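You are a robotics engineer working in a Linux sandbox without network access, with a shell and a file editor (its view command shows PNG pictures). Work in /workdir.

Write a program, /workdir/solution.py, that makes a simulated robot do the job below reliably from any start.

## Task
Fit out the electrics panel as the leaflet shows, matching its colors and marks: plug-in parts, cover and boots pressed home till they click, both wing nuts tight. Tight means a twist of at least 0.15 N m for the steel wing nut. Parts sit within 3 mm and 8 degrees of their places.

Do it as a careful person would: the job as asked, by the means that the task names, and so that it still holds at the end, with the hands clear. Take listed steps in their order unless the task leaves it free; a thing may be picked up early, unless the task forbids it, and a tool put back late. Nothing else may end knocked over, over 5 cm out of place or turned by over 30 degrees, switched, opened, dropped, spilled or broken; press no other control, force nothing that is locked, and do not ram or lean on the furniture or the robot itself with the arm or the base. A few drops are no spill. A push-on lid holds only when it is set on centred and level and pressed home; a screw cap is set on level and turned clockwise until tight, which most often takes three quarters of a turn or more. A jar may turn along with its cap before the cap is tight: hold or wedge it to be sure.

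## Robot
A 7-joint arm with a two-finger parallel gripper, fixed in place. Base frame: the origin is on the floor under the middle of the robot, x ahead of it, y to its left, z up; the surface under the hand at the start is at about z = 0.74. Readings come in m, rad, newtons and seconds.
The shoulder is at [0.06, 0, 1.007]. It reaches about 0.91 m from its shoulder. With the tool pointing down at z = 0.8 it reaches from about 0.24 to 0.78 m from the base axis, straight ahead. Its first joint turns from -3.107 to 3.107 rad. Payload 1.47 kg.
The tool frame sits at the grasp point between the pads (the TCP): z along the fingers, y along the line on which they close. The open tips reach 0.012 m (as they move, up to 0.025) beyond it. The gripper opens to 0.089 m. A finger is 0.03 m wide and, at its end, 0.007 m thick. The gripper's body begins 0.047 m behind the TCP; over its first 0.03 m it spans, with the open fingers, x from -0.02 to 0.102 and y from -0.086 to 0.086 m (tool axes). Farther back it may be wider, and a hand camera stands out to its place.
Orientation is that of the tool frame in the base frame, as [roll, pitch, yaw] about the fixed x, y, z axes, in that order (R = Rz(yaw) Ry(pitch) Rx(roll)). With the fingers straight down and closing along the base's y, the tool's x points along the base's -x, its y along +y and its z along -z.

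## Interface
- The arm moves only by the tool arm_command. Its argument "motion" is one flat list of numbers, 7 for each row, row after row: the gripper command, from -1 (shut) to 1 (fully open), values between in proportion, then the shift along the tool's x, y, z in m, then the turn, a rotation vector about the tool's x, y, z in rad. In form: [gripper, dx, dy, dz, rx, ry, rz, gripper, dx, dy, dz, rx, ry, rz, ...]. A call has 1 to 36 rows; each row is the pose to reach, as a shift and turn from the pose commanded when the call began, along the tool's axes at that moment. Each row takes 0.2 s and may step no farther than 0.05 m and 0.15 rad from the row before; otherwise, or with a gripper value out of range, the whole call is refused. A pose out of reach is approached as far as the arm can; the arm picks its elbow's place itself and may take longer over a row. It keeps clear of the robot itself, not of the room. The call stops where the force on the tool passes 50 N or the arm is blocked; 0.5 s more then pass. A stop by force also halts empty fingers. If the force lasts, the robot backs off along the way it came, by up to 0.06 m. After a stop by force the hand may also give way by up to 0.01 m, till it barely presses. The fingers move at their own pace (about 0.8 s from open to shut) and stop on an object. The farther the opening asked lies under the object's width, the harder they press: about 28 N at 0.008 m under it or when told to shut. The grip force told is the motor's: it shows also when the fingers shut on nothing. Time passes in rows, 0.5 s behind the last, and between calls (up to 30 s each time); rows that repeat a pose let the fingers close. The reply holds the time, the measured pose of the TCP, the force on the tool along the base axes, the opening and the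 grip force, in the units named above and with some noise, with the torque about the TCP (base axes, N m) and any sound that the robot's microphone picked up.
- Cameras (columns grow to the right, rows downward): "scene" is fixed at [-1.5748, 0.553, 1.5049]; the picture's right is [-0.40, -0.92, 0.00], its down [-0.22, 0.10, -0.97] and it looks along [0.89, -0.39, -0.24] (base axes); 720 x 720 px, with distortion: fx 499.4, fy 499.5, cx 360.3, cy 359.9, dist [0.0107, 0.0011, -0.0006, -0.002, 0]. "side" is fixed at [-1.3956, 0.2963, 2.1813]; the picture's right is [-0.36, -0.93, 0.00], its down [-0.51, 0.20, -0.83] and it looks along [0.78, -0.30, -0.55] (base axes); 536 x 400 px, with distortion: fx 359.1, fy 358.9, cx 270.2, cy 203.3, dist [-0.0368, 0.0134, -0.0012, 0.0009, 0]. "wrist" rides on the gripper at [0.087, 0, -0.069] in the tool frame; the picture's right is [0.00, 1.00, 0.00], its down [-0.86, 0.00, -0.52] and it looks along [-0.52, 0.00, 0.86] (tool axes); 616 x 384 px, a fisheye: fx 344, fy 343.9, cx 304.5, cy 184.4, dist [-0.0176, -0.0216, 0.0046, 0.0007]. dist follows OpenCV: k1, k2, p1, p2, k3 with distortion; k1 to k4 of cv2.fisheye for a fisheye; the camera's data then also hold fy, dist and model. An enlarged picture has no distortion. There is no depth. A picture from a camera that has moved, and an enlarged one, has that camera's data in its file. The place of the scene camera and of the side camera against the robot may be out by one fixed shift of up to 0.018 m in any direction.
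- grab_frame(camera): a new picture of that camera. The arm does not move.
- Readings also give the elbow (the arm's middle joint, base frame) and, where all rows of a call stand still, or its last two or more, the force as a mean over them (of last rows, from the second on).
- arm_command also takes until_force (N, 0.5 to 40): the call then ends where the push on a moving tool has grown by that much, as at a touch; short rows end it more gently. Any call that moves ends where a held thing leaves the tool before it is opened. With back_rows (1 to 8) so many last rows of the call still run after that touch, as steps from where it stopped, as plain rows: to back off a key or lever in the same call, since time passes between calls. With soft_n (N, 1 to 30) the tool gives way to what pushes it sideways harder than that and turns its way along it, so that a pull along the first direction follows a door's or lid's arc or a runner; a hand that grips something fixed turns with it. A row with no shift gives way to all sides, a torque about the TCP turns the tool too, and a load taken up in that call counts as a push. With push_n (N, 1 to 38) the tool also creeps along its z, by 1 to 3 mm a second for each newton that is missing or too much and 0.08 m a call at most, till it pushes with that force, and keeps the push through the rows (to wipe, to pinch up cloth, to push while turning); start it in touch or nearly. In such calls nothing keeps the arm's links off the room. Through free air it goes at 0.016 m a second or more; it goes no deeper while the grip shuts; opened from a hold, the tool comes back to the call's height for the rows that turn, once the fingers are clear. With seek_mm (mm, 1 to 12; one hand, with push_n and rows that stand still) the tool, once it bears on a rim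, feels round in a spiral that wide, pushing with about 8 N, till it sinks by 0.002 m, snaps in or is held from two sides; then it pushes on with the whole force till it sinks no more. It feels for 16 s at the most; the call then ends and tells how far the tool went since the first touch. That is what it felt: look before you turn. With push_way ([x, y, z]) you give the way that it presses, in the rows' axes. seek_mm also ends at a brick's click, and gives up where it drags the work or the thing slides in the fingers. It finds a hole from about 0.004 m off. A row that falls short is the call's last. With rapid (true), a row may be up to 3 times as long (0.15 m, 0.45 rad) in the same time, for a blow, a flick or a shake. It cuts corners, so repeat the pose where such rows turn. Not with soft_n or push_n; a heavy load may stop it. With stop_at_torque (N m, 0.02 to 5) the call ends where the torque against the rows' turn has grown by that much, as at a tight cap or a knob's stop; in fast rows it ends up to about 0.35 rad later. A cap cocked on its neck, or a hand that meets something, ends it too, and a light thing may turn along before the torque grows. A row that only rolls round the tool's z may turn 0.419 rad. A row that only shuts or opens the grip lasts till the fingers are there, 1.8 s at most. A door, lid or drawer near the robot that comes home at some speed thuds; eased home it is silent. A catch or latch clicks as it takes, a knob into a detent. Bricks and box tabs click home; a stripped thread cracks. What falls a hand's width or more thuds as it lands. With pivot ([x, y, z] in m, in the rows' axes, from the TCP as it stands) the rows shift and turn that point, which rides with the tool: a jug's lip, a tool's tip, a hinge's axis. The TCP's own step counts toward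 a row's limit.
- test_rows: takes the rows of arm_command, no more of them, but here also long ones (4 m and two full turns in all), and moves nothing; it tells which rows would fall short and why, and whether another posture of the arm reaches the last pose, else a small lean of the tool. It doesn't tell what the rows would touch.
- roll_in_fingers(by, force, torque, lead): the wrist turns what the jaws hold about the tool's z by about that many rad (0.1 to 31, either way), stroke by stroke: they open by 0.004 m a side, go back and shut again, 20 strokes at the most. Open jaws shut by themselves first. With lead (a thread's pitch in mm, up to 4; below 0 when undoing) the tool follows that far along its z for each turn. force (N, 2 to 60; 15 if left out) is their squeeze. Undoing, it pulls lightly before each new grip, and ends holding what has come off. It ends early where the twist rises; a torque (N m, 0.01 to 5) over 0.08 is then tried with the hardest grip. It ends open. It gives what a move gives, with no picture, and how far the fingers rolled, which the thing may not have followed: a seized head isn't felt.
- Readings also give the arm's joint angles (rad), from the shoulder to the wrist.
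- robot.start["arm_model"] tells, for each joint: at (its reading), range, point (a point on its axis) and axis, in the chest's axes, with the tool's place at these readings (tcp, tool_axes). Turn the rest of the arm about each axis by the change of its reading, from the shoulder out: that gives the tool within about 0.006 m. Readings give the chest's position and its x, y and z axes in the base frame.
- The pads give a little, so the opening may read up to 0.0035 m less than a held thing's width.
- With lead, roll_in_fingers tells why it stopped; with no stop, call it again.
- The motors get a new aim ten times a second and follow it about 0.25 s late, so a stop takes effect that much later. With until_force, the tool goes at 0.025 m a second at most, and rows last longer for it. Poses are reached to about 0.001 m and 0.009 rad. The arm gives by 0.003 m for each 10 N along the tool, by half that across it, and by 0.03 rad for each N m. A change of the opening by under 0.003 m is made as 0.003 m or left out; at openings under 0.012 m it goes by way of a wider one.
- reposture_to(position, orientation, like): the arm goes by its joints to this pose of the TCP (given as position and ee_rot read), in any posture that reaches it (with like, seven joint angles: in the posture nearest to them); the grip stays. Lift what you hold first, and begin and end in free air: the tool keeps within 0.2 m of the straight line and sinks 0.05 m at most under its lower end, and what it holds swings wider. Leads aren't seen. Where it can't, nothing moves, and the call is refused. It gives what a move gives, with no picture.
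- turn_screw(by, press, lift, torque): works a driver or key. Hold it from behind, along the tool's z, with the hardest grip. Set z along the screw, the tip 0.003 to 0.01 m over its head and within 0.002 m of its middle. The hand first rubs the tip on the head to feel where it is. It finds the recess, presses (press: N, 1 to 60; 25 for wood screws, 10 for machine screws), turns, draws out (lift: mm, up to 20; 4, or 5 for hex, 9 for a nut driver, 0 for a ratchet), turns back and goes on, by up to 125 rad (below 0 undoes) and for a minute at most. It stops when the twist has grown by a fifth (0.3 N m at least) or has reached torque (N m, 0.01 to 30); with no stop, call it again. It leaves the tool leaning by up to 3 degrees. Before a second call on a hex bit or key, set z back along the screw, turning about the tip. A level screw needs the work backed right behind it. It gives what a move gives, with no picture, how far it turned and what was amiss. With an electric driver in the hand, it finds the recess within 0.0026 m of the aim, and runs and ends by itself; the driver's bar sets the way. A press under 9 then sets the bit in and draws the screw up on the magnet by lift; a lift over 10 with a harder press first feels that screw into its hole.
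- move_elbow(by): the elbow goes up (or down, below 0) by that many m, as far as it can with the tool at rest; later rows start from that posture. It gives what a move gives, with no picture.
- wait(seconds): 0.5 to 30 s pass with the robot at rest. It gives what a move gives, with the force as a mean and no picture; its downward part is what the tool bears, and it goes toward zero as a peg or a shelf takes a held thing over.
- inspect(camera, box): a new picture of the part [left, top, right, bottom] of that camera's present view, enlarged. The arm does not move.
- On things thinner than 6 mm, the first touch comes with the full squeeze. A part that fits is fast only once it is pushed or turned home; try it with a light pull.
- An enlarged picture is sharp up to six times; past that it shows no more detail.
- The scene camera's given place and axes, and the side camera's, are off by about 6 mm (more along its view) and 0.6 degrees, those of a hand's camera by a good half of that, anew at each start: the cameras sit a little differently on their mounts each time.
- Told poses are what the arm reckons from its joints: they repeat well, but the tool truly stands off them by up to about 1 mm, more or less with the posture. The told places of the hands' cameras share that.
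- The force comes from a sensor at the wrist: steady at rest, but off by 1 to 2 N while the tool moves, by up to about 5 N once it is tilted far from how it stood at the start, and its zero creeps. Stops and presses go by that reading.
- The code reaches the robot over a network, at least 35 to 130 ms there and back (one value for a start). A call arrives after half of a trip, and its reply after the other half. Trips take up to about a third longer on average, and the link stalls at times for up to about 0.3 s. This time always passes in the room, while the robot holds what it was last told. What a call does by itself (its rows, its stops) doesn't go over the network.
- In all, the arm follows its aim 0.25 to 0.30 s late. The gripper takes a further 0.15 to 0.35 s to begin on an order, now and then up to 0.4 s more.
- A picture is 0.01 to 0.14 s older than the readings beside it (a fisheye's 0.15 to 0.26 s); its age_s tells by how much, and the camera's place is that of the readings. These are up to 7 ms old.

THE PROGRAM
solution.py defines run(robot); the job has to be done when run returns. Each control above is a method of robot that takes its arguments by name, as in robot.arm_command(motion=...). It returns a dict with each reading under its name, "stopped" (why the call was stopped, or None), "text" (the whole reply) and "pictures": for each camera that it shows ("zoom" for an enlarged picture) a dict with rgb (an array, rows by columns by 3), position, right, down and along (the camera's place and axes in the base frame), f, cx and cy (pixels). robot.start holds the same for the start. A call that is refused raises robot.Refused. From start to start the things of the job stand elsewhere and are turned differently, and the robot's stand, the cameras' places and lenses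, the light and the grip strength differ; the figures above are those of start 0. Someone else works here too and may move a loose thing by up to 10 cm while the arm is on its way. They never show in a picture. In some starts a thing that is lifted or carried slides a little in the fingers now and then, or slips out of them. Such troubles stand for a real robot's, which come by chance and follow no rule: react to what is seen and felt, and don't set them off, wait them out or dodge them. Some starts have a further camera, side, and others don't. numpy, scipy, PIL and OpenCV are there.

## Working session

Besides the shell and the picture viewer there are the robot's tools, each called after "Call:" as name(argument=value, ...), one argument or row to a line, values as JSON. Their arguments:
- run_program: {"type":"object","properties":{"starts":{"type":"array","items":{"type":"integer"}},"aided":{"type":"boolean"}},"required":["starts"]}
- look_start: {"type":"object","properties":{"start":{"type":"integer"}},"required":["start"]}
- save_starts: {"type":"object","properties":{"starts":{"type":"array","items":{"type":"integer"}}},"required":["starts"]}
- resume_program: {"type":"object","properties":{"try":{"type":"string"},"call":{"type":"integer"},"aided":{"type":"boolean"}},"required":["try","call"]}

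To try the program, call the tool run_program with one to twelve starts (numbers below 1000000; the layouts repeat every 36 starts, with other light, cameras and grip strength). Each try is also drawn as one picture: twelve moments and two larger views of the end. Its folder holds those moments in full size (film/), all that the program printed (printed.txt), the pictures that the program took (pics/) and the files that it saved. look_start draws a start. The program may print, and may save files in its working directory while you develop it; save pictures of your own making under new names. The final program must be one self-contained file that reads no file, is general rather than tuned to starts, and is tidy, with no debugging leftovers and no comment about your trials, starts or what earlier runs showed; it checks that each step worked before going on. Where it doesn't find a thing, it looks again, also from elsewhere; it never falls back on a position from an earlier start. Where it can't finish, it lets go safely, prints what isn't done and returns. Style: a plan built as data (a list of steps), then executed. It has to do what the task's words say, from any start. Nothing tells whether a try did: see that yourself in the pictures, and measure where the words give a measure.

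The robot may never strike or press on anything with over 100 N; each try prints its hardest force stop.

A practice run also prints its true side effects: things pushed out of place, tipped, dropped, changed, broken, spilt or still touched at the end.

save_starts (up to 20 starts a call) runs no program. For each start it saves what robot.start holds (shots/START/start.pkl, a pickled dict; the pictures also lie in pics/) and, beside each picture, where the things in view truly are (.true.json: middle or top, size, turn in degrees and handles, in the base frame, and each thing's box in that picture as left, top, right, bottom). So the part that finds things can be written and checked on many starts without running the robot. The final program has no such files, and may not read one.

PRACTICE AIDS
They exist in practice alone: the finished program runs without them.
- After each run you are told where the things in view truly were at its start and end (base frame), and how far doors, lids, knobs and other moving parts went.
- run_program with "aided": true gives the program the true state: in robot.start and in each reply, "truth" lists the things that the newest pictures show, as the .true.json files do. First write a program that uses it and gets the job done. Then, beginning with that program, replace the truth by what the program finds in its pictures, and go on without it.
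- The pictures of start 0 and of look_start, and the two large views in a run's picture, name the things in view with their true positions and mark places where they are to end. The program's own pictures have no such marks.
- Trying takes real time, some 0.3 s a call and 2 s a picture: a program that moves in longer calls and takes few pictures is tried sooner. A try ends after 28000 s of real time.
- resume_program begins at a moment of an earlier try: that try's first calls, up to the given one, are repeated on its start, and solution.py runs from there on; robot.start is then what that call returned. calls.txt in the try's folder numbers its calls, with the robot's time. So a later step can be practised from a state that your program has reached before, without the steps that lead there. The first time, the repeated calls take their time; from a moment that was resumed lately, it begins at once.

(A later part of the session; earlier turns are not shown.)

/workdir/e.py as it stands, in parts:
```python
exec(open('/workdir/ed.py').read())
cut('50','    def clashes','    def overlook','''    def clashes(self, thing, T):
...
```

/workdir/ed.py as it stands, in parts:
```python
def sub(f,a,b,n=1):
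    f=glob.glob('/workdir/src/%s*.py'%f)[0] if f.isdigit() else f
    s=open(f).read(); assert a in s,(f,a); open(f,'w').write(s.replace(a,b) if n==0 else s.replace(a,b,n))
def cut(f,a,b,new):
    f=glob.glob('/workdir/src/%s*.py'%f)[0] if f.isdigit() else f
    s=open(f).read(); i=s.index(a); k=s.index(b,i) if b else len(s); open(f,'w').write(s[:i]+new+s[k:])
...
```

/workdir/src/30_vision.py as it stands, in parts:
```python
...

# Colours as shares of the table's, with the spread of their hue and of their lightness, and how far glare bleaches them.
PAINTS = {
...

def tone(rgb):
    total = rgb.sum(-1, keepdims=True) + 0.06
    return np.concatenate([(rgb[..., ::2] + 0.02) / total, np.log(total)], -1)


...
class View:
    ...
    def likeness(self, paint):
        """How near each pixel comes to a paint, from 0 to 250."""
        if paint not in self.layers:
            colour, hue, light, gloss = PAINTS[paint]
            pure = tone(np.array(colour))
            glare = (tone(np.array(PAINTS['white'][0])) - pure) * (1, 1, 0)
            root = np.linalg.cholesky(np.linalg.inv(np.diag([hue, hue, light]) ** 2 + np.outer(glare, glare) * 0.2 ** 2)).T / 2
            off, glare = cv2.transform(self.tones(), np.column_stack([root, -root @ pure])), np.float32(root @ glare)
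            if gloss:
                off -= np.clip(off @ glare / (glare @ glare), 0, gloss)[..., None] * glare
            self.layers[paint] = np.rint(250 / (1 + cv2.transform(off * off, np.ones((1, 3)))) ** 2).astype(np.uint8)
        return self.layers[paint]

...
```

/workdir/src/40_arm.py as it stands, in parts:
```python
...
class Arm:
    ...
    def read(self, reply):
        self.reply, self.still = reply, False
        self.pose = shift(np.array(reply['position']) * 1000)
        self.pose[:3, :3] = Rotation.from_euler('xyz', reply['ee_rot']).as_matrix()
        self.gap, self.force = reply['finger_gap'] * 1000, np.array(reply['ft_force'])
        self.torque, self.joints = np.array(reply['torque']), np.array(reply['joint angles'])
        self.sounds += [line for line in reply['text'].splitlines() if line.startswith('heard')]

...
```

```bash
cd /workdir; cat src/65_wrench.py src/70_plan.py; cat xr.py; cat t40.py; cat t33.py
```

```text
PITCH, WRIST_END = 1 / (2 * np.pi), 2.6
NUT_HOLD = frame(X, -Z, (0, 0, 11 + fingertip(2.9)))


class Wrench:
    """Turns a wing nut that the fingers hold by its wings."""

    def __init__(self, hands):
        self.hands, self.arm = hands, hands.arm

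    def wound_back(self, poses, hold):
        """That pose of the nut at which the wrist has most room to go clockwise."""
        postures = [self.arm.chain.solve(T @ hold) for T in poses]
        return poses[np.argmin([np.inf if q is None else q[6] for q in postures])]

    def grasp(self, nut):
        """Takes hold of a nut that is on its rod."""
        arm, hands = self.arm, self.hands
        goal = self.wound_back(nut.kind.twins(nut.pose), NUT_HOLD) @ NUT_HOLD
        arm.grip(16)
        arm.travel(raised(goal, HOVER), hands.bench.obstacles())
        arm.line(raised(goal, 12))
        if arm.touch(goal, 6, step=4) > 2.5:
            raise Trouble('something is in the way of the fingers at the wing nut')
        arm.grip(0)
        hands.load, hands.width, hands.seating = nut, nut.kind.firm, inverse(NUT_HOLD)
        hands.feel()

    def room(self):
        """How far the wrist may still turn, after a new grip if it is near its end."""
        arm, hands = self.arm, self.hands
        if arm.joints[6] > WRIST_END - 0.8:
            axis = ((arm.aim + arm.pose) / 2 @ hands.seating)[:2, 3]
            arm.grip(46)
            arm.line(frame(arm.aim[:3, 0], -Z, np.r_[axis, (arm.aim @ hands.seating)[2, 3]] + NUT_HOLD[:3, 3]))
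            hands.seating = inverse(NUT_HOLD)
            if not arm.twist(-np.pi, 0, 0.35, 0.4):
                raise Trouble('the open fingers have caught on something')
            arm.grip(0)
            hands.feel()
        return WRIST_END - arm.joints[6]

    def start(self):
        """Turns the nut that rests on its rod until a light pull shows that the thread has taken it."""
        arm = self.arm
        start, angle = raised(arm.aim, -1.5), WRIST_END - arm.joints[6]
        for _ in range(3):
            arm.rest()
            zero = arm.force[2]
            arm.line(start)
            if not arm.twist(angle, PITCH * angle, 0.25, 0.25):
                raise Trouble('the wing nut binds on its rod')
            arm.line(raised(arm.aim, 3.2), rest=3)
            self.hands.feel()
            if arm.force[2] - zero < -2:
                return arm.line(raised(arm.aim, -1.7))
            arm.line(raised(arm.aim, 3))
            arm.twist(-angle, 0, 0.3, 0.25)
        raise Trouble('the wing nut does not take its thread')

    def run_down(self, height):
        """Spins the nut down its rod to a height."""
        angle = ((self.arm.aim @ self.hands.seating)[2, 3] - height) / PITCH
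        while angle > 0.1:
            stroke = min(angle, self.room())
            if not self.arm.twist(stroke, PITCH * stroke, 0.26, 0.25):
                return
            angle -= stroke

    def tighten(self, torque):
        """Turns the nut slowly until, at rest, it bears this twist."""
        arm = self.arm
        for _ in range(16):
            stroke = self.room()
            arm.rest()
            if arm.torque[2] < torque / 2 and arm.twist(stroke, PITCH * stroke, 0.07, torque / 2):
                continue
            for _ in range(8):
                arm.line(arm.aim @ spin(0.05 * Z), rest=2)
                if arm.torque[2] > torque:
                    return
        raise Trouble('the wing nut does not come tight')


# ---------------------------------------------------------------- the job

# A part's seat is given in the frame of what it goes on. It meets that `depth` above home, has surely
# entered below `inside`, and is let go no higher than `proud`.
Fit = collections.namedtuple('Fit', 'part on seat depth inside proud finish')
# A nut is turned until it bears the torque, then undone by an angle.
Tighten = collections.namedtuple('Tighten', 'part on seat torque undo')

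FAR_ROD, NEAR_ROD = (70, 95, 103), (-70, 95, 103)
PLAN = [
    Fit('ignition unit', 'panel', (58, -59, DECK), 8, 7.5, 3, 'press'),
    *[Fit('relay', 'panel', (-6, 11 - 45 * k, DECK), 11, 9, 4, 'press') for k in range(3)],
    Fit('flasher', 'panel', (-6, -124, DECK), 11, 9, 4, 'press'),
    *[Fit(f'{colour} fuse', 'panel', (-62, -12 - 19 * k, DECK), 6.6, 8, 0, 'push') for k, colour in enumerate(FUSES)],
    Fit('cover', 'panel', (-62, -59.5, 17), 21, 7, 1, 'press'),
    Fit('pad', 'panel', (0, 95, 6), 15.5, 10, 7, 'set'),
    Fit('battery', 'panel', (0, 95, 12), 9.5, 4, -1, 'set'),
    Fit('bar', 'panel', (0, 95, 97), 14, 4, 0, 'set'),
    # One nut alone would tip the bar, so both are run down first and then tightened in turn.
    Fit('wing nut', 'panel', FAR_ROD, 8, 7.2, 0, 'screw'),
    Fit('wing nut', 'panel', NEAR_ROD, 8, 7.2, 0, 'screw'),
    Tighten('wing nut', 'panel', NEAR_ROD, 0.3, 1.5),
    *[Tighten('wing nut', 'panel', rod, 0.35, 0) for rod in (FAR_ROD, NEAR_ROD, FAR_ROD)],
    Fit('red boot', 'battery', (38, -18.8, 85), 8, 9, 0, 'push'),
    Fit('black boot', 'battery', (-38, -18.8, 85), 8, 9, 0, 'push'),
]
SEARCH_ORDER = [['pad', 'rack', 'battery'], ['bar', 'ignition unit'], ['cover', 'flasher'], ['cradle', *['relay'] * 3],
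                ['red boot', 'black boot', *[f'{colour} fuse' for colour in FUSES]], ['wing nut'] * 2]
TRIES, HOPS = 8, 6


class Job:
    def __init__(self, robot):
        self.arm = Arm(robot)
        self.bench = Bench(self.arm)
        self.planner = Planner(self.bench)
        self.hands = Hands(self.bench, self.planner)
        self.wrench = Wrench(self.hands)

    def persist(self, action, *arguments):
        """Does something, beginning anew with an empty hand each time it goes wrong."""
        for _ in range(TRIES):
            try:
                return action(*arguments)
            except Trouble as trouble:
                print(f'trying again: {trouble}')
                self.hands.recover()
        raise Trouble(f'it went wrong {TRIES} times')

    def prepare(self):
        self.bench.find_panel()
        self.bench.calibrate()
        self.bench.survey(SEARCH_ORDER)

    def seat(self, step):
        return self.bench.named(step.on).pose @ shift(step.seat)

    def height(self, thing, step):
        """How high a part stands in its seat, or infinity if it is not in it."""
        offset = inverse(self.seat(step)) @ thing.pose
        turned = 0 if step.finish == 'screw' else min(np.linalg.norm(rotvec(T)) for T in thing.kind.twins(offset))
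        square = np.hypot(*offset[:2, 3]) < 2.6 and offset[2, 2] > np.cos(8 * DEG) and turned < 9 * DEG
        return offset[2, 3] if square else np.inf

    def fetch(self, thing, step):
        """Gets a part into the hand, with a grip that serves to fit it; gives the seat that goes with this grip."""
        bench, planner, hands = self.bench, self.planner, self.hands
        for _ in range(HOPS):
            goals = planner.seats(thing, raised(self.seat(step), step.proud), bench.named(step.on))
            move = planner.next_move(thing, goals)
            hands.take(thing, move)
            if move.spot in goals:
                return raised(move.spot.pose, -step.proud)
            hands.lay(move.spot)
            bench.locate(thing)
        raise Trouble(f'the {thing.name} does not come into the right grip')

    def insert(self, thing, step):
        """Leads a part into its seat and keeps hold of it; gives the seat as seen from there."""
        seat = self.fetch(thing, step)
        if step.finish == 'screw':
            seat = self.wrench.wound_back([seat @ spin(k * 15 * DEG * Z) for k in range(24)], inverse(self.hands.seating))
        return self.hands.enter(seat, self.bench.named(step.on), step.depth, step.inside, step.proud, 8)

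    def fit(self, thing, step):
        bench, hands, arm = self.bench, self.hands, self.arm
        if thing.fixed:
            return
        if thing.name.endswith('fuse'):
            bench.locate(bench.named('rack'))
        bench.locate(thing)
        seat, arm.sounds = self.seat(step), []
        if self.height(thing, step) > (2.5 if step.finish == 'set' else min(step.inside, step.depth)):
            seat = self.insert(thing, step)
        elif step.finish == 'screw':
            self.wrench.grasp(thing)
        if step.finish == 'screw':
            self.wrench.start()
            thing.fixed = True
            self.wrench.run_down(seat[2, 3] + 1.2)
            return hands.release(RELEASE)
        if hands.load and step.finish == 'push':
            arm.push(arm.pose[2, 3] - 3.5, MOST_PUSH)
        if hands.load:
            hands.release(RELEASE)
        thing.pose = seat
        if step.finish == 'set':
            home = bench.examine(thing) > SURE and abs(self.height(thing, step)) < 2.5
        else:
            home = arm.clicked() or hands.press(thing, seat)
        if not home:
            raise Trouble(f'the {thing.name} is not home')
        thing.fixed = True

    def tighten(self, step):
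        nut = min((thing for thing in self.bench.known() if thing.name == step.part),
                  key=lambda thing: apart(thing.pose, self.seat(step))[0])
        self.wrench.grasp(nut)
        self.wrench.tighten(step.torque)
        if step.undo:
            self.arm.twist(-step.undo, -PITCH * step.undo, 0.2, 2.0)
        self.hands.release(RELEASE)

    def do(self, step):
        if isinstance(step, Tighten):
            return self.persist(self.tighten, step)
        thing = next(thing for thing in self.bench.things if thing.name == step.part and not thing.fixed)
        self.persist(self.fit, thing, step)
# dev harness: logging, overlays, snapshots
import pickle,time,base64,traceback,sys,resource
np.set_printoptions(precision=2,suppress=True,linewidth=200)
class Dev:
    calls=0; views=[]; n=0; job=None; t0=0; lines=[]; all={}
def log(*a):
    with open('log.txt','a') as f: f.write(' '.join(map(str,a))+'\n')
def show(T): return 'p%s r%s'%(T[:3,3].round(1),(Rotation.from_matrix(T[:3,:3]).as_euler('xyz')/DEG).round(1))
def local(T):
    P=Dev.job.bench.panel.pose
    return T if P is None else inverse(P)@T
def desc(T): return 'L%d%s'%(round(np.arccos(np.clip(-T[2,2],-1,1))/DEG),'u' if T[2,0]>0.02 else 'd' if T[2,0]<-0.02 else '')+(' R%d'%(np.arcsin(T[2,1])/DEG) if abs(T[2,1])>0.05 else '')
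class Proxy:
    def __init__(s,robot,start): s.r=robot; s.Refused=robot.Refused; s.start=start
    def __getattr__(s,n):
        def f(**k):
            try: o=getattr(s.r,n)(**k)
            except s.Refused as e:
                log('   REFUSED',n,e,Dev.job.arm.joints.round(2),np.round(k.get('like',0),2)); raise
            Dev.calls+=1
            if n=='inspect':
                Dev.truth=o.get('truth')
                for t in Dev.truth or (): Dev.all[t['name'],tuple(t['centre'])]=t
            if n!='inspect' and (n!='wait' or 'heard' in o['text']) and Dev.job:
                p=carry(local(np.eye(4)),np.array(o['position'])*1000); kk={a:b for a,b in k.items() if a not in('motion','position','orientation','like')}
                snd=' '.join(l for l in o['text'].split('\n') if l.startswith('heard'))
                log('   #%d t%.0f %s%s %s p%s F%s M%s g%.1f %s %s'%(Dev.calls,o['t'],n[:3],len(k.get('motion',()))//7 or '',kk or '',p.round(1),np.round(o['ft_force'],1),np.round(o['torque'],2),o['finger_gap']*1000,str(o['stopped'] or '').replace('the force on the tool changed by as much as was asked','FORCE').split('; the commanded')[0][:140],snd))
                with open('text.txt','a') as g: g.write('# %d %s\n'%(Dev.calls,o['text']))
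            return o
        return f
_rating=rating
def rating(kind,T,views,others=(),play=0.8):
    m=_rating(kind,T,views,others,play)
    for v in views:
        fits=v.__dict__.setdefault('fits',{})
        if m>=fits.get(id(kind),(-1,))[0]: fits[id(kind)]=(m,kind,T,others)
    return m
_view=Bench.view
def view(self,points,margin):
    flush(True); v=_view(self,points,margin); v.no=Dev.calls; v.tool=self.arm.pose; v.gap=self.arm.gap; Dev.views.append(v); return v
Bench.view=view
def flush(dead=False):
    names={id(k):n for n,k in KINDS.items()}; keep=[]
    for v in Dev.views:
        if dead and sys.getrefcount(v)>3: keep.append(v); continue
        im=np.ascontiguousarray(v.rgb.astype(np.uint8)[:,:,::-1]); tx=[]
        for m,kind,T,others in getattr(v,'fits',{}).values():
            p,px,n,o=v.edges(kind.shape,T,others); tx.append('%s %.2f'%(names[id(kind)][:9],m))
            for q,k in zip(px,o): cv2.circle(im,tuple(np.round(q*8).astype(int)),8,(255,0,255) if k else (0,255,0),-1,cv2.LINE_AA,3)
        im=im[::-1,::-1].copy(); cv2.putText(im,'; '.join(tx[:3]),(3,im.shape[0]-8),0,0.6,(0,255,255),2)
        cv2.imwrite('v%04d.jpg'%v.no,im,[cv2.IMWRITE_JPEG_QUALITY,90])
        pickle.dump(dict(rgb=v.rgb.astype(np.uint8),position=v.told[:3,3]/1000,right=v.told[:3,0],down=v.told[:3,1],along=v.told[:3,2],f=v.focal,cx=v.centre[0],cy=v.centre[1],tool=v.tool,gap=v.gap,fits=[(m,names[id(k)],T) for m,k,T,o in getattr(v,'fits',{}).values()]),open('v%04d.pkl'%v.no,'wb'))
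    Dev.views=keep
def brief(x):
    if isinstance(x,Thing): return x.name+(' '+show(local(x.pose)) if x.pose is not None else '')
    if isinstance(x,Move): return 'move %.1f w%.0f -> %s %s'%(x.cost,x.width,desc(x.spot.pose@x.hold),show(local(x.spot.pose))) if x.spot else 'NO MOVE'
    if isinstance(x,np.ndarray) and x.shape==(4,4): return show(local(x))
    if isinstance(x,(Fit,Tighten)): return x.part
    if isinstance(x,Spot): return 'spot'
    if isinstance(x,tuple): return '('+', '.join(map(brief,x))+')'
    if isinstance(x,list): return '[%d]'%len(x)
    if isinstance(x,(float,np.floating)): return '%.2f'%x
    return str(x)[:60]
NAMES={'battery pad':'pad','small battery':'battery','hold-down bar':'bar','steel wing nut':'wing nut','red terminal boot':'red boot','black terminal boot':'black boot','fuse cover':'cover','pad rest':'rest','unit rest':'cradle','fuse strip':'rack'}
def true(thing,T):
    m=carry(T,thing.shape.middle); c=[t for t in getattr(Dev,'truth',None) or () if NAMES.get(t['name'],t['name'])==thing.name]
    if not c: return ''
    t=min(c,key=lambda t:np.linalg.norm(np.array(t['centre'])*1000-m)); return 'TRUE%s tilt%s'%((np.array(t['centre'])*1000-m).round(1),t['tilt'])
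def trace(cls,names):
    for n in names.split():
        if not hasattr(cls,n): continue
        def w(self,*a,_f=getattr(cls,n),_n=n,**k):
            before=[x.name if isinstance(x,Thing) else '' for x in a[:1]]; h=Dev.job.hands; s0=h.seating; t=time.process_time()
            try: o=_f(self,*a,**k)
            except Trouble as e:
                log(_n,'TROUBLE',e); raise
            ex=''
            if _n=='examine': ex=show(local(a[0].pose))
            if _n=='take': ex='pick '+desc(Dev.job.arm.pose)
            if _n=='bring': c=a[0]; ex='in-hand change '+show(shift(carry(h.seating,h.load.shape.middle)-carry(s0,h.load.shape.middle))@spin(rotvec(h.seating@inverse(s0))))
            if _n=='bring': ex+=' '+true(h.load,Dev.job.arm.pose@h.seating)
            if _n=='examine': ex+=' '+true(a[0],a[0].pose)
            log('%s(%s) -> %s %s cpu%.1f'%(_n,', '.join(before),brief(o),ex,time.process_time()-t))
            if _n in('take','bring'): snapshot(_n)
            return o
        setattr(cls,n,w)
trace(Bench,'examine search overlook'); trace(Planner,'next_move'); trace(Hands,'take bring lower press recover'); trace(Wrench,'start tighten')
def snapshot(tag=''):
    j=Dev.job; a=j.arm; h=j.hands; flush()
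    st={k:v for k,v in a.robot.start.items() if k!='pictures' and k!='truth'}
    st['pictures']={'wrist':dict(a.lens,rgb=None)}
    pickle.dump(dict(start=st,mount=a.mount,opening=a.opening,aim=a.aim,tint=j.bench.tint,things=[(t.name,t.pose,t.fixed) for t in j.bench.things],calls=Dev.calls,
        hands=(j.bench.things.index(h.load) if h.load else None,h.seating,h.width),posture=h.posture,truth=Dev.all,handled=[t.handled for t in j.bench.things]),open('state%d.pkl'%Dev.calls,'wb'))
    if tag not in('take','bring'): log('=== snapshot',Dev.calls,tag,'t %.0f real %.0f cpu %.0f MB %.0f'%(a.reply['t'],time.time()-Dev.t0,time.process_time(),resource.getrusage(0).ru_maxrss/1e3))
def begin(robot):
    Dev.t0=time.time()
    if not STATE:
        Dev.job=Job(Proxy(robot,robot.start)); return Dev.job
    S=pickle.loads(base64.b64decode(STATE)); S['start']['pictures']['wrist']['rgb']=np.zeros((384,616,3),np.uint8)
    j=Dev.job=Job(Proxy(robot,S['start'])); a=j.arm; b=j.bench; Dev.calls=S['calls']
    a.read(robot.start); a.aim=S.get('aim',a.pose); a.mount,a.opening,b.tint=S['mount'],S['opening'],S['tint']
    b.things=[]
    for n,T,f in S['things']:
        t=Thing(n,T); t.fixed=t.handled=f; b.things.append(t)
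    for t,f in zip(b.things,S.get('handled',())): t.handled=f; t.enough=LIKELY if f else SURE
    b.panel=b.things[0]; k,j.hands.seating,j.hands.width=S['hands']; j.hands.load=None if k is None else b.things[k]; j.hands.posture=S.get('posture')
    return j
def run(robot):
    j=begin(robot)
    try: script(j)
    except Exception: log(traceback.format_exc())
    try: snapshot('end')
    except Exception: log(traceback.format_exc())
TRIES=4
def steps(j,ks):
    for k in ks:
        try: j.do(PLAN[k])
        except Trouble as e: log('STEP FAILED',k,PLAN[k].part,e); return
        snapshot('after step %d %s'%(k,PLAN[k].part))
def prep(j):
    j.persist(j.prepare); snapshot('prepared'); Dev.truth=list(Dev.all.values()); log('    mount',show(j.arm.mount),show(j.bench.panel.pose))
    for t in j.bench.things: log('   ',brief(t),true(t,t.pose) if t.pose is not None else 'MISSING')
def whole(j):
    prep(j)
    steps(j,range(len(PLAN)))
def print(*a): log('PRINT',*a)
# offline rehearsal of the whole plan: t40.py layouts...
exec(open('dev.py').read())
def desc(T): return 'L%d%s'%(round(np.arccos(np.clip(-T[2,2],-1,1))/DEG),'u' if T[2,0]>0.02 else 'd' if T[2,0]<-0.02 else '')+('R%d'%(np.arcsin(T[2,1])/DEG) if abs(T[2,1])>0.05 else '')
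def ideal(j):
    a,b,h=j.arm,j.bench,j.hands; L=j.L=[]
    def go(T):
        q=a.chain.solve(T,a.joints)
        if q is None: q=a.chain.solve(T)
        if q is None: raise Trouble('line out of reach')
        a.aim=a.pose=T; a.joints=q
    def rep(q,goal,depth=2): a.joints=q; a.aim=a.pose=a.chain.forward(q)[0]
    a.reposture=rep; a.line=lambda T,**k:go(T); a.confirm=lambda T:None
    def grip(o): a.opening=a.gap=o
    a.grip=grip; a.touch=lambda T,*x,**k:(go(T),3.0)[1]; a.push=lambda *x:True; a.clicked=lambda:False
    def examine(t):
        middle=t.middle(); lying=abs(t.pose[2,2])<0.7; side=heading(t.pose[:3,2] if lying else middle)
        for w in(side,side+100*DEG*np.sign(np.sin(heading(middle)-side)+1e-9)): b.face(middle,190+1.5*t.shape.radius,w,32*DEG)
        return 0.7
    b.examine=examine; b.locate=examine
    def take(t,m):
        goal=t.pose@m.hold; up=way_up(goal); a.grip(m.width+2*PLAY); a.travel(shift(HOVER*up)@goal,b.obstacles()); go(goal); a.grip(m.width); go(shift(HOVER*up)@goal)
        L.append('%.1f w%.0f %s>%s'%(m.cost,m.width,desc(goal),desc(m.spot.pose@m.hold))); j.cost=max(j.cost,m.cost)
        h.load,h.width,h.seating=t,m.width,inverse(m.hold); t.lose(); t.handled=True
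    h.take=take; h.feel=lambda:None
    def lay(s): h.carry_to(raised(s.pose,14)); go(s.pose@inverse(h.seating)); h.release(PLAY)
    def enter(seat,anchor,depth,inside,end,force): h.carry_to(raised(seat,depth+9)); go(raised(seat,max(end,0))@inverse(h.seating)); return seat
    h.lay,h.enter=lay,enter
    if hasattr(h,'nudge'):
        def nudge(t,n):
            a.grip(n.gap); a.travel(raised(n.hand,HOVER),b.obstacles()); go(n.hand); go(shift(n.way)@n.hand); go(raised(a.aim,HOVER)); t.pose=shift(n.way)@t.pose; L.append('NUDGE %s g%d %s'%(desc(n.hand),n.gap,n.way.round()))
        h.nudge=nudge
    w=j.wrench; w.start=lambda:L.append('J7 %.1f'%a.joints[6]); w.run_down=lambda z:None; w.tighten=lambda t:None; a.twist=lambda *x:True
    def grasp(nut):
        goal=w.wound_back(nut.kind.twins(nut.pose),NUT_HOLD)@NUT_HOLD; a.grip(16); a.travel(raised(goal,HOVER),b.obstacles()); go(goal); h.load,h.width,h.seating=nut,2.9,inverse(NUT_HOLD)
    w.grasp=grasp; j.persist=lambda f,*x:f(*x)
def rehearse(n,verbose=False):
    j=state('lay/%02d.pkl'%n); ideal(j); b=j.bench; P=inverse(b.panel.pose); t0=time.process_time(); out=[]
    for t in b.things[3:]:
        if t.pose is not None: t.pose=b.grounded(t)
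    for k,s in enumerate(PLAN):
        j.L.clear(); j.cost=0; t=next((t for t in b.things if t.name==s.part and not t.fixed),None)
        if isinstance(s,Fit) and t.pose is None: t.pose,t.fixed=j.seat(s),True; continue
        p=t and t.pose
        try: j.do(s); bad=''
        except Trouble as e:
            bad='FAIL '+str(e)[:22]
            if t: t.pose,t.fixed=j.seat(s),True
            j.hands.load=None; j.arm.aim=j.arm.pose=hand_pose((450,100,1100),0); j.arm.joints=j.arm.chain.solve(j.arm.aim)
        hops=len([l for l in j.L if l[0]!='J'])
        if bad or verbose or j.cost>9 or hops>(3 if s.part.endswith(('fuse','nut')) else 2) or any('NUDGE' in l for l in j.L):
            out.append('\n   %d %s %s r%.0f %s %s'%(k,s.part,'' if p is None else carry(P,p[:3,3]).round().astype(int),0 if p is None else np.hypot(p[0,3]-60,p[1,3]),' | '.join(j.L),bad))
    print('lay',n,'cpu%.0f'%(time.process_time()-t0),''.join(out),flush=True)
if __name__=='__main__':
    for n in sys.argv[1:]: rehearse(int(n.strip('v')),n.endswith('v'))
exec(open('t31.py').read().split("if __name__")[0])
_ts=Bench.take_stock
for run in sorted(r for p in sys.argv[1:] for r in glob.glob('runs/'+p)):
    j,V,tr=setup(run); b=j.bench; P=inverse(b.panel.pose); t0=time.process_time(); old={t.name:t.pose for t in b.things}
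    b.things=[b.panel]; b.overlook=lambda:V; D=[]; b.locate=lambda t:D.append(t); b.survey(SEARCH_ORDER); out=[]; low=[]
    for t in b.things[3:]:
        if t.pose is None: out.append('MISSING '+t.name); continue
        c=[(c,x) for n,c,x in tr if n==t.name]; m=rating(t.kind,t.pose,V,b.others(t))
        if t in D: low.append('%s %.2f'%(t.name,m))
        if not c or len(c)<sum(u.name==t.name for u in b.things):
            if not c and apart(old[t.name],t.pose)[0]>8: out.append('moved? %s %.0f %.2f'%(t.name,apart(old[t.name],t.pose)[0],m))
            continue
        c,x=min(c,key=lambda c:np.linalg.norm(c[0]-t.middle())); e=c-t.middle(); tilt=np.arccos(t.pose[2,2])/DEG
        if np.linalg.norm(e)>7 or abs(tilt-x['tilt'])>20: out.append('%s%s t%.0f/%s %.2f'%(t.name,e.round(),tilt,x['tilt'],m))
    print(run[-7:],'cpu%.0f'%(time.process_time()-t0),out,'doubt',low,flush=True)
    S=load(glob.glob(run+'/state*.pkl')[0]); S['things']=[(t.name,t.pose,t.fixed) for t in b.things]; S['handled']=[]; pickle.dump(S,open('lay/%02d.pkl'%(int(run[-2:])%36),'wb'))
```

```bash
cd /workdir; cat ed.py; cat t31.py; cat dev.py | head -60; cat mk.py
```

```text
def sub(f,a,b,n=1):
    f=glob.glob('/workdir/src/%s*.py'%f)[0] if f.isdigit() else f
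    s=open(f).read(); assert a in s,(f,a); open(f,'w').write(s.replace(a,b) if n==0 else s.replace(a,b,n))
def cut(f,a,b,new):
    f=glob.glob('/workdir/src/%s*.py'%f)[0] if f.isdigit() else f
    s=open(f).read(); i=s.index(a); k=s.index(b,i) if b else len(s); open(f,'w').write(s[:i]+new+s[k:])
import glob
exec(open('dev.py').read())
def setup(run):
    f=max(glob.glob(run+'/state*.pkl'),key=lambda f:int(f.split('state')[1][:-4])); j=state(f); S=load(f)
    V=[loadview(vf,j) for vf in sorted(glob.glob(run+'/v*.pkl'))[slice(-10,None) if '/044' in run or '/045' in run else slice(7,17)]]
    for v in V: v.discount(PANEL,j.bench.panel.pose)
    tr={}
    for t in S['truth'].values(): tr[NAMES.get(t['name'],t['name']),tuple(np.round(t['centre'],2))]=t
    return j,V,[(n,np.array(t['centre'])*1000,t) for (n,_),t in tr.items()]
if __name__=='__main__':
  C=collections.defaultdict(list)
  for run in sorted(glob.glob('runs/04[45]_*')):
    j,V,tr=setup(run); row=[]
    for n,c,t in tr:
        if n.endswith('fuse') and abs(t['tilt']-90)<20:
            v=min(V,key=lambda v:np.abs(v.project(c)-308).max()); b=j.bench; th=b.named(n)
            # body centre: brightest-saturation patch near centre
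            m,T=b.guess(th,v,V,c,6)
            px=v.project(carry(T,[(x,0,7.5) for x in(-5,0,5)])+(0,0,2.5)); col=sample(v.rgb,px).mean(0)/v.tint
            C[n].append(np.r_[col,tone(col),m,sample(v.likeness(th.kind.paint),px).mean(),int(run[-2:])])
  for n in C:
    print(n,'paint',tone(np.array(PAINTS[n.split()[0]][0])),PAINTS[n.split()[0]][1:]); A=np.array(C[n]); np.set_printoptions(precision=3)
    print(A[np.argsort(A[:,7])[:4]]); print(' mean',A.mean(0),'\n sd',A.std(0))
import glob,pickle,sys,time
for _f in sorted(glob.glob('/workdir/src/[0-9]*.py')): exec(compile(open(_f).read(),_f,'exec'))
np.set_printoptions(precision=2,suppress=True,linewidth=160)
def load(f): return pickle.load(open(f,'rb'))
def overlay(v,items,others=(),gain=1):
    im=np.ascontiguousarray((255*(v.rgb/255)**(1/gain)).astype(np.uint8)[:,:,::-1])
    for shape,T in items:
        p,px,n,o=v.edges(shape,T,others)
        for q,k in zip(px,o): cv2.circle(im,tuple(np.round(q*8).astype(int)),9,(255,0,255) if k else (0,255,0),-1,cv2.LINE_AA,3)
    return im
def sheet(ims,cols,out='/workdir/m.png',sc=1,rot=False):
    ims=[cv2.resize(i[::-1,::-1] if rot else i,None,fx=sc,fy=sc,interpolation=cv2.INTER_AREA) for i in ims]
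    H=max(i.shape[0] for i in ims); W=max(i.shape[1] for i in ims)
    M=np.zeros((-(-len(ims)//cols)*H,cols*W,3),np.uint8)
    for k,i in enumerate(ims): M[k//cols*H:k//cols*H+i.shape[0],k%cols*W:k%cols*W+i.shape[1]]=i
    cv2.imwrite(out,M)
def show(T): return 'p=%s r=%s'%(T[:3,3].round(2),(Rotation.from_matrix(T[:3,:3]).as_euler('xyz')/DEG).round(2))
def refine_dims(build,D,free,groups,reaches=(3,2,1,0.6,0.4,0.3,0.3),slack=(1,1,1,.5,.5,.5),others=()):
    """groups: list of [views,T]; returns dims"""
    D=dict(D); nd=len(free); ng=len(groups)
    drift=np.zeros(nd+6*ng)
    prior=np.diag(np.r_[[1/2.**2]*nd,np.tile(1/(np.array(slack)*[1,1,1,DEG,DEG,DEG])**2,ng)])
    for reach in reaches:
        S=build(**D); Sp=[build(**{**D,k:D[k]+1e-4}) for k in free]; B=[]
        for g,(views,T) in enumerate(groups):
            mid=carry(T,S.middle)
            for v in views:
                p,r,o,w=match_edges(v,S,T,reach,others)
                if not len(p): continue
                J=np.zeros((len(p),nd+6*ng))
                for k,s in enumerate(Sp):
                    q=v.edges(s,T,others)[0]
                    if len(q)==len(p): J[:,k]=((q-p)*r).sum(1)/1e-4
                J[:,nd+6*g:nd+6*g+6]=np.hstack([r,np.cross(p-mid,r)]); B.append((J,o,w))
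        J,o,w=joined(B); st=robust_step(J,o,w,reach,prior,drift); drift+=st
        for k,n in enumerate(free): D[n]+=st[k]
        for g in range(ng):
            s=st[nd+6*g:nd+6*g+6]; T=groups[g][1]; mid=carry(T,S.middle); groups[g][1]=shift(mid+s[:3])@spin(s[3:])@shift(-mid)@T
    print({k:round(float(D[k]),2) for k in free},'rms %.3f'%np.sqrt(np.average(np.minimum((o-J@st)**2,.09),weights=w)))
    return D
NAMES={'battery pad':'pad','small battery':'battery','hold-down bar':'bar','steel wing nut':'wing nut','red terminal boot':'red boot','black terminal boot':'black boot','fuse cover':'cover','pad rest':'rest','unit rest':'cradle','fuse strip':'rack'}
ALL=['pad','rack','battery','bar','ignition unit','rest','cover','flasher','cradle']+['relay']*3+['red boot','black boot']+[c+' fuse' for c in('green','red','yellow','beige','blue','white')]+['wing nut']*2
def survey(run):
    D=load(run+'/survey.pkl'); st=int(run.split('start')[1])%36
    a=Arm(type('R',(),dict(start=load(f'/workdir/shots/{st}/start.pkl')))); b=Bench(a); b.panel.pose=D['panel']; a.mount=D['mount']
    V=[View(P,D['mount'],[(hand_shape(round(P['gap'])),P['tool'])]) for P in D['log']]
    b.tint=np.median([v.tint for v in V[7:17]],0); b.tints=[v.tint for v in V]
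    for v in V: v.tint=b.tint
    from tr import truth
    tr={}
    for t in D['truth']+truth(st): tr[(NAMES.get(t['name'],t['name']),tuple(t['centre']))]=t
    return D,b,V,tr
def state(f):
    S=load(f); S['start']['pictures']['wrist']['rgb']=np.zeros((384,616,3),np.uint8)
    j=Job(type('R',(),dict(start=S['start']))); a,b=j.arm,j.bench; a.mount,a.opening,b.tint=S['mount'],S['opening'],S['tint']
    b.things=[]
    for n,T,fx in S['things']:
        t=Thing(n,T); t.fixed=fx; b.things.append(t)
    for t,f in zip(b.things,S.get('handled',())): t.handled=f
    b.panel=b.things[0]; k,j.hands.seating,j.hands.width=S['hands']; j.hands.load=None if k is None else b.things[k]
# mk.py "script body" [state.pkl]
import glob,sys,base64,textwrap
s=''.join(open(f).read() for f in sorted(glob.glob('/workdir/src/[0-9]*.py')))
st=base64.b64encode(open(sys.argv[2],'rb').read()).decode() if len(sys.argv)>2 else ''
body=open(sys.argv[1]).read() if sys.argv[1].endswith('.py') else sys.argv[1]
s+='\n\nSTATE=%r\n'%st+open('/workdir/xr.py').read()+'def script(j):\n    a,b,h=j.arm,j.bench,j.hands\n'+textwrap.indent(body,'    ')+'\n'
open('/workdir/solution.py','w').write(s); compile(s,'solution.py','exec')
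```

```bash
cd /workdir; cp -r src src_bak7; python3 - <<'E'
exec(open('/workdir/ed.py').read())
cut('30','# Colours as shares','def tone','''# Colours as shares of the table's, the spread of their hue and of their lightness, and how far shade deepens
# and glare bleaches them.
PAINTS = {
    'slate': ((0.42, 0.48, 0.62), 0.035, 0.4, None), 'black': ((0.28, 0.29, 0.34), 0.035, 0.5, None),
    'white': ((1.15, 1.21, 1.38), 0.016, 0.3, None), 'metal': ((1.0, 1.06, 1.25), 0.018, 0.6, None),
    'clear': ((0.78, 0.81, 0.87), 0.011, 0.3, None), 'table': ((1.0, 1.0, 1.0), 0.008, 0.4, None),
    'rust': ((0.87, 0.37, 0.27), 0.035, 0.4, None), 'wood': ((0.82, 0.65, 0.47), 0.016, 0.5, None),
    'blue': ((0.33, 0.58, 1.17), 0.035, 0.6, (-0.2, 0.25)), 'red': ((1.05, 0.32, 0.34), 0.03, 0.6, (-0.2, 0.45)),
    'orange': ((1.14, 0.62, 0.19), 0.035, 0.5, (0, 0.2)), 'yellow': ((1.2, 1.1, 0.42), 0.022, 0.5, (-0.3, 0.25)),
    'beige': ((1.11, 0.96, 0.73), 0.012, 0.35, (-0.05, 0.2)), 'green': ((0.37, 0.92, 0.56), 0.04, 0.6, (-0.45, 0.3)),
}


''')
sub('30',"np.clip(off @ glare / (glare @ glare), 0, gloss)","np.clip(off @ glare / (glare @ glare), *gloss)")
E
export OMP_NUM_THREADS=1 OPENBLAS_NUM_THREADS=1
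(python3 t33.py '044_*' '046_*' > a1.txt 2>&1 &) ; python3 t33.py '045_*' '047_*' > a2.txt 2>&1; sleep 20; cat a1.txt a2.txt
```

```text
start36 cpu26 [] doubt []
start37 cpu20 [] doubt []
start38 cpu12 [] doubt []
start39 cpu13 [] doubt []
start40 cpu15 [] doubt []
start41 cpu21 ['moved? cradle 10 0.32'] doubt ['cradle 0.32', 'red fuse 0.40']
start42 cpu11 [] doubt []
start43 cpu20 [] doubt []
start44 cpu18 ['MISSING cover'] doubt []
start54 cpu12 [] doubt []
start55 cpu35 [] doubt ['green fuse 0.33']
start56 cpu10 [] doubt []
start57 cpu19 ['white fuse[-29. -60.  -0.] t89/90 0.42'] doubt []
start58 cpu11 [] doubt []
start59 cpu22 [] doubt []
start60 cpu20 ['beige fuse[-9.  1.  1.] t90/90 0.37'] doubt ['beige fuse 0.37']
start61 cpu16 [] doubt []
start62 cpu20 ['blue fuse[ 274. -568.    6.] t90/90 0.23', 'wing nut[-319.  259.   -9.] t1/90 0.29'] doubt ['blue fuse 0.23', 'wing nut 0.29']
start45 cpu12 [] doubt []
start46 cpu19 [] doubt []
start47 cpu11 [] doubt []
start48 cpu16 [] doubt []
start49 cpu27 ['moved? flasher 18 0.47'] doubt []
start50 cpu18 [] doubt []
start51 cpu12 [] doubt []
start52 cpu12 [] doubt []
start53 cpu16 [] doubt []
start63 cpu15 [] doubt []
start64 cpu15 [] doubt []
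start65 cpu45 [] doubt []
start66 cpu25 [] doubt []
start67 cpu20 [] doubt []
start68 cpu11 [] doubt []
start69 cpu10 [] doubt []
start70 cpu11 [] doubt []
start71 cpu11 [] doubt []
```

```bash
cd /workdir; export OMP_NUM_THREADS=1 OPENBLAS_NUM_THREADS=1; cat t37.py | head -30; (python3 t40.py $(seq 0 17) > a1.txt 2>&1 &) ; timeout 560 python3 t40.py $(seq 18 35) > a2.txt 2>&1; cat a1.txt a2.txt
```

```text
exec(open('t31.py').read().split("if __name__")[0])
np.set_printoptions(precision=3)
j,V,tr=setup('runs/044_start44'); b=j.bench; th=b.named('cover'); P=inverse(b.panel.pose); c=th.middle()
for t in b.things:
    if t is th or t.shape.radius<45: t.pose=None
for p,v in list(b.places(th,V,3))[:2]:
    print(carry(P,p),V.index(v),[show(P@T) for o,T in sweep(th.kind,v,shift(*p[:2],b.table()),49,b.others(th))])
C=collections.defaultdict(list)
for run in sorted(glob.glob('runs/04[4567]_*')):
    j,V,tr=setup(run); b=j.bench; L=state('lay/%02d.pkl'%(int(run[-2:])%36)).bench
    for t in L.known():
        if not t.name.endswith(('fuse','boot','flasher','unit')): continue
        for n,c,x in tr:
            if n==t.name and np.linalg.norm(c-t.middle())<8 or (n==t.name and 'fuse' in n and abs(x['tilt']-90)<10):
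                p=c+(0,0,2) if 'fuse' not in n else c+2.5*Z+3*np.array([np.sin(x['yaw']*DEG),-np.cos(x['yaw']*DEG),0]) if np.linalg.norm(c-t.middle())>8 else carry(t.pose,(0,0,7.5))+2.5*Z
                if 'fuse' not in n: p=t.middle()+Z*(t.shape.hull[:,2].max()/2-1)+(t.pose[:3,0]*15 if 'unit' in n else 0)
                for v in V:
                    if v.holds(v.project(p),20): C[n].append(np.r_[tone(sample(v.rgb,v.project(p)[None])[0]/v.tint),int(run[-2:])])
for n,A in C.items():
    A=np.array(A); pure=tone(np.array(PAINTS[KINDS[n].paint][0])); g=(tone(np.array(PAINTS['white'][0]))-pure)[:2]
    s=(A[:,:2]-pure[:2])@g/(g@g); o=(A[:,:2]-pure[:2])@(g[::-1]*(1,-1))/np.linalg.norm(g)
    print(n,len(A),'share',np.percentile(s,[0,3,20,50,80,97]).round(2),'off',np.percentile(o,[3,50,97]),'light',np.percentile(A[:,2]-pure[2],[0,3,50,97]).round(2),A[s.argmin()])
lay 0 cpu18 
lay 1 cpu12 
lay 2 cpu16 
lay 3 cpu10 
lay 4 cpu13 
lay 5 cpu13 
   3 relay [101 -75  14] r651 0.7 w28 L0>L0 | 2.5 w28 L20d>L70u | 0.1 w28 L0>L0 
   6 red fuse [  56 -161   13] r636  FAIL there is no way to gri
lay 6 cpu10 
lay 7 cpu22 
   5 green fuse [  30 -162    2] r528  FAIL there is no way to gri
   13 battery [ 35 220   1] r560 0.2 w58 L10d>L10d FAIL there is no free way
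lay 8 cpu11 
   15 wing nut [136 196   7] r712 2.4 w34 L20d>L70u | 0.5 w3 L0>L0 FAIL there is no free way
   18 wing nut  r0  FAIL there is no free way
   20 wing nut  r0  FAIL there is no free way
lay 9 cpu12 
lay 10 cpu16 
lay 11 cpu44 
   7 yellow fuse [ 141 -352    2] r844  FAIL there is no way to gri
   9 blue fuse [ 18 -38   9] r610  FAIL there is no way to gri
   11 cover [ 172 -130   -1] r782  FAIL there is no way to gri
   15 wing nut [-122   99    7] r456  FAIL there is no way to gri
   16 wing nut [-171  276    7] r446 2.7 w34 L30d>L60u | 0.5 w3 L0>L0 FAIL there is no free way
lay 12 cpu23 
   12 pad [ 99 399  16] r806  FAIL there is no way to gri
   14 bar [ 82 336  16] r754  FAIL there is no way to gri
   16 wing nut [109  81   7] r664  FAIL there is no way to gri
lay 13 cpu23 
   8 beige fuse [  37 -117    9] r538  FAIL there is no way to gri
lay 14 cpu17 
   12 pad [ 51 422  15] r787  FAIL there is no way to gri
lay 15 cpu27 
   6 red fuse [23 -4  9] r503  FAIL there is no way to gri
lay 16 cpu11 
lay 17 cpu12 
   11 cover [ 177 -321    0] r769  FAIL there is no way to gri
   22 black boot [121  95   0] r656  FAIL there is no free way
lay 18 cpu13 
   15 wing nut [-170  171    7] r317 2.9 w34 L20d>L70u | 0.5 w3 L0>L0 FAIL there is no free way
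lay 19 cpu12 
lay 20 cpu14 
lay 21 cpu37 
   5 green fuse [-34 -91   9] r544  FAIL there is no way to gri
   10 white fuse [-34 -91   9] r543  FAIL there is no way to gri
lay 22 cpu18 
   8 beige fuse [34  1  9] r474  FAIL there is no way to gri
lay 23 cpu22 
   6 red fuse [104 -43   7] r564  FAIL there is no way to gri
   16 wing nut [-108  122    7] r377  FAIL there is no way to gri
lay 24 cpu26 
   9 blue fuse [-32   7   9] r499  FAIL there is no way to gri
   15 wing nut [-128  472    6] r666 2.4 w34 L20d>L70u | 0.5 w3 L0>L0 FAIL there is no free way
   18 wing nut  r0  FAIL there is no free way
   20 wing nut  r0  FAIL there is no free way
lay 25 cpu13 
   6 red fuse [ 15 -62  12] r525  FAIL there is no way to gri
lay 26 cpu25 
   6 red fuse [ -33 -104    9] r531  FAIL there is no way to gri
   16 wing nut [ -89 -105    6] r480  FAIL there is no way to gri
lay 27 cpu26 
   9 blue fuse [-41  47   9] r490  FAIL there is no way to gri
   12 pad [ -3 439  15] r691 0.6 w57 L10d>L10d FAIL there is no free way
lay 28 cpu35 
   8 beige fuse [-37  49   9] r492  FAIL there is no way to gri
   11 cover [  36 -412    0] r754  FAIL there is no way to gri
   16 wing nut [-111  148    7] r421  FAIL there is no way to gri
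lay 29 cpu13 
lay 30 cpu26 
   6 red fuse [27 -5  9] r513  FAIL there is no way to gri
lay 31 cpu12 
lay 32 cpu11 
lay 33 cpu12 
lay 34 cpu13 
   13 battery [-62 246   0] r490 0.2 w58 L10d>L10d FAIL there is no free way
lay 35 cpu10 
```

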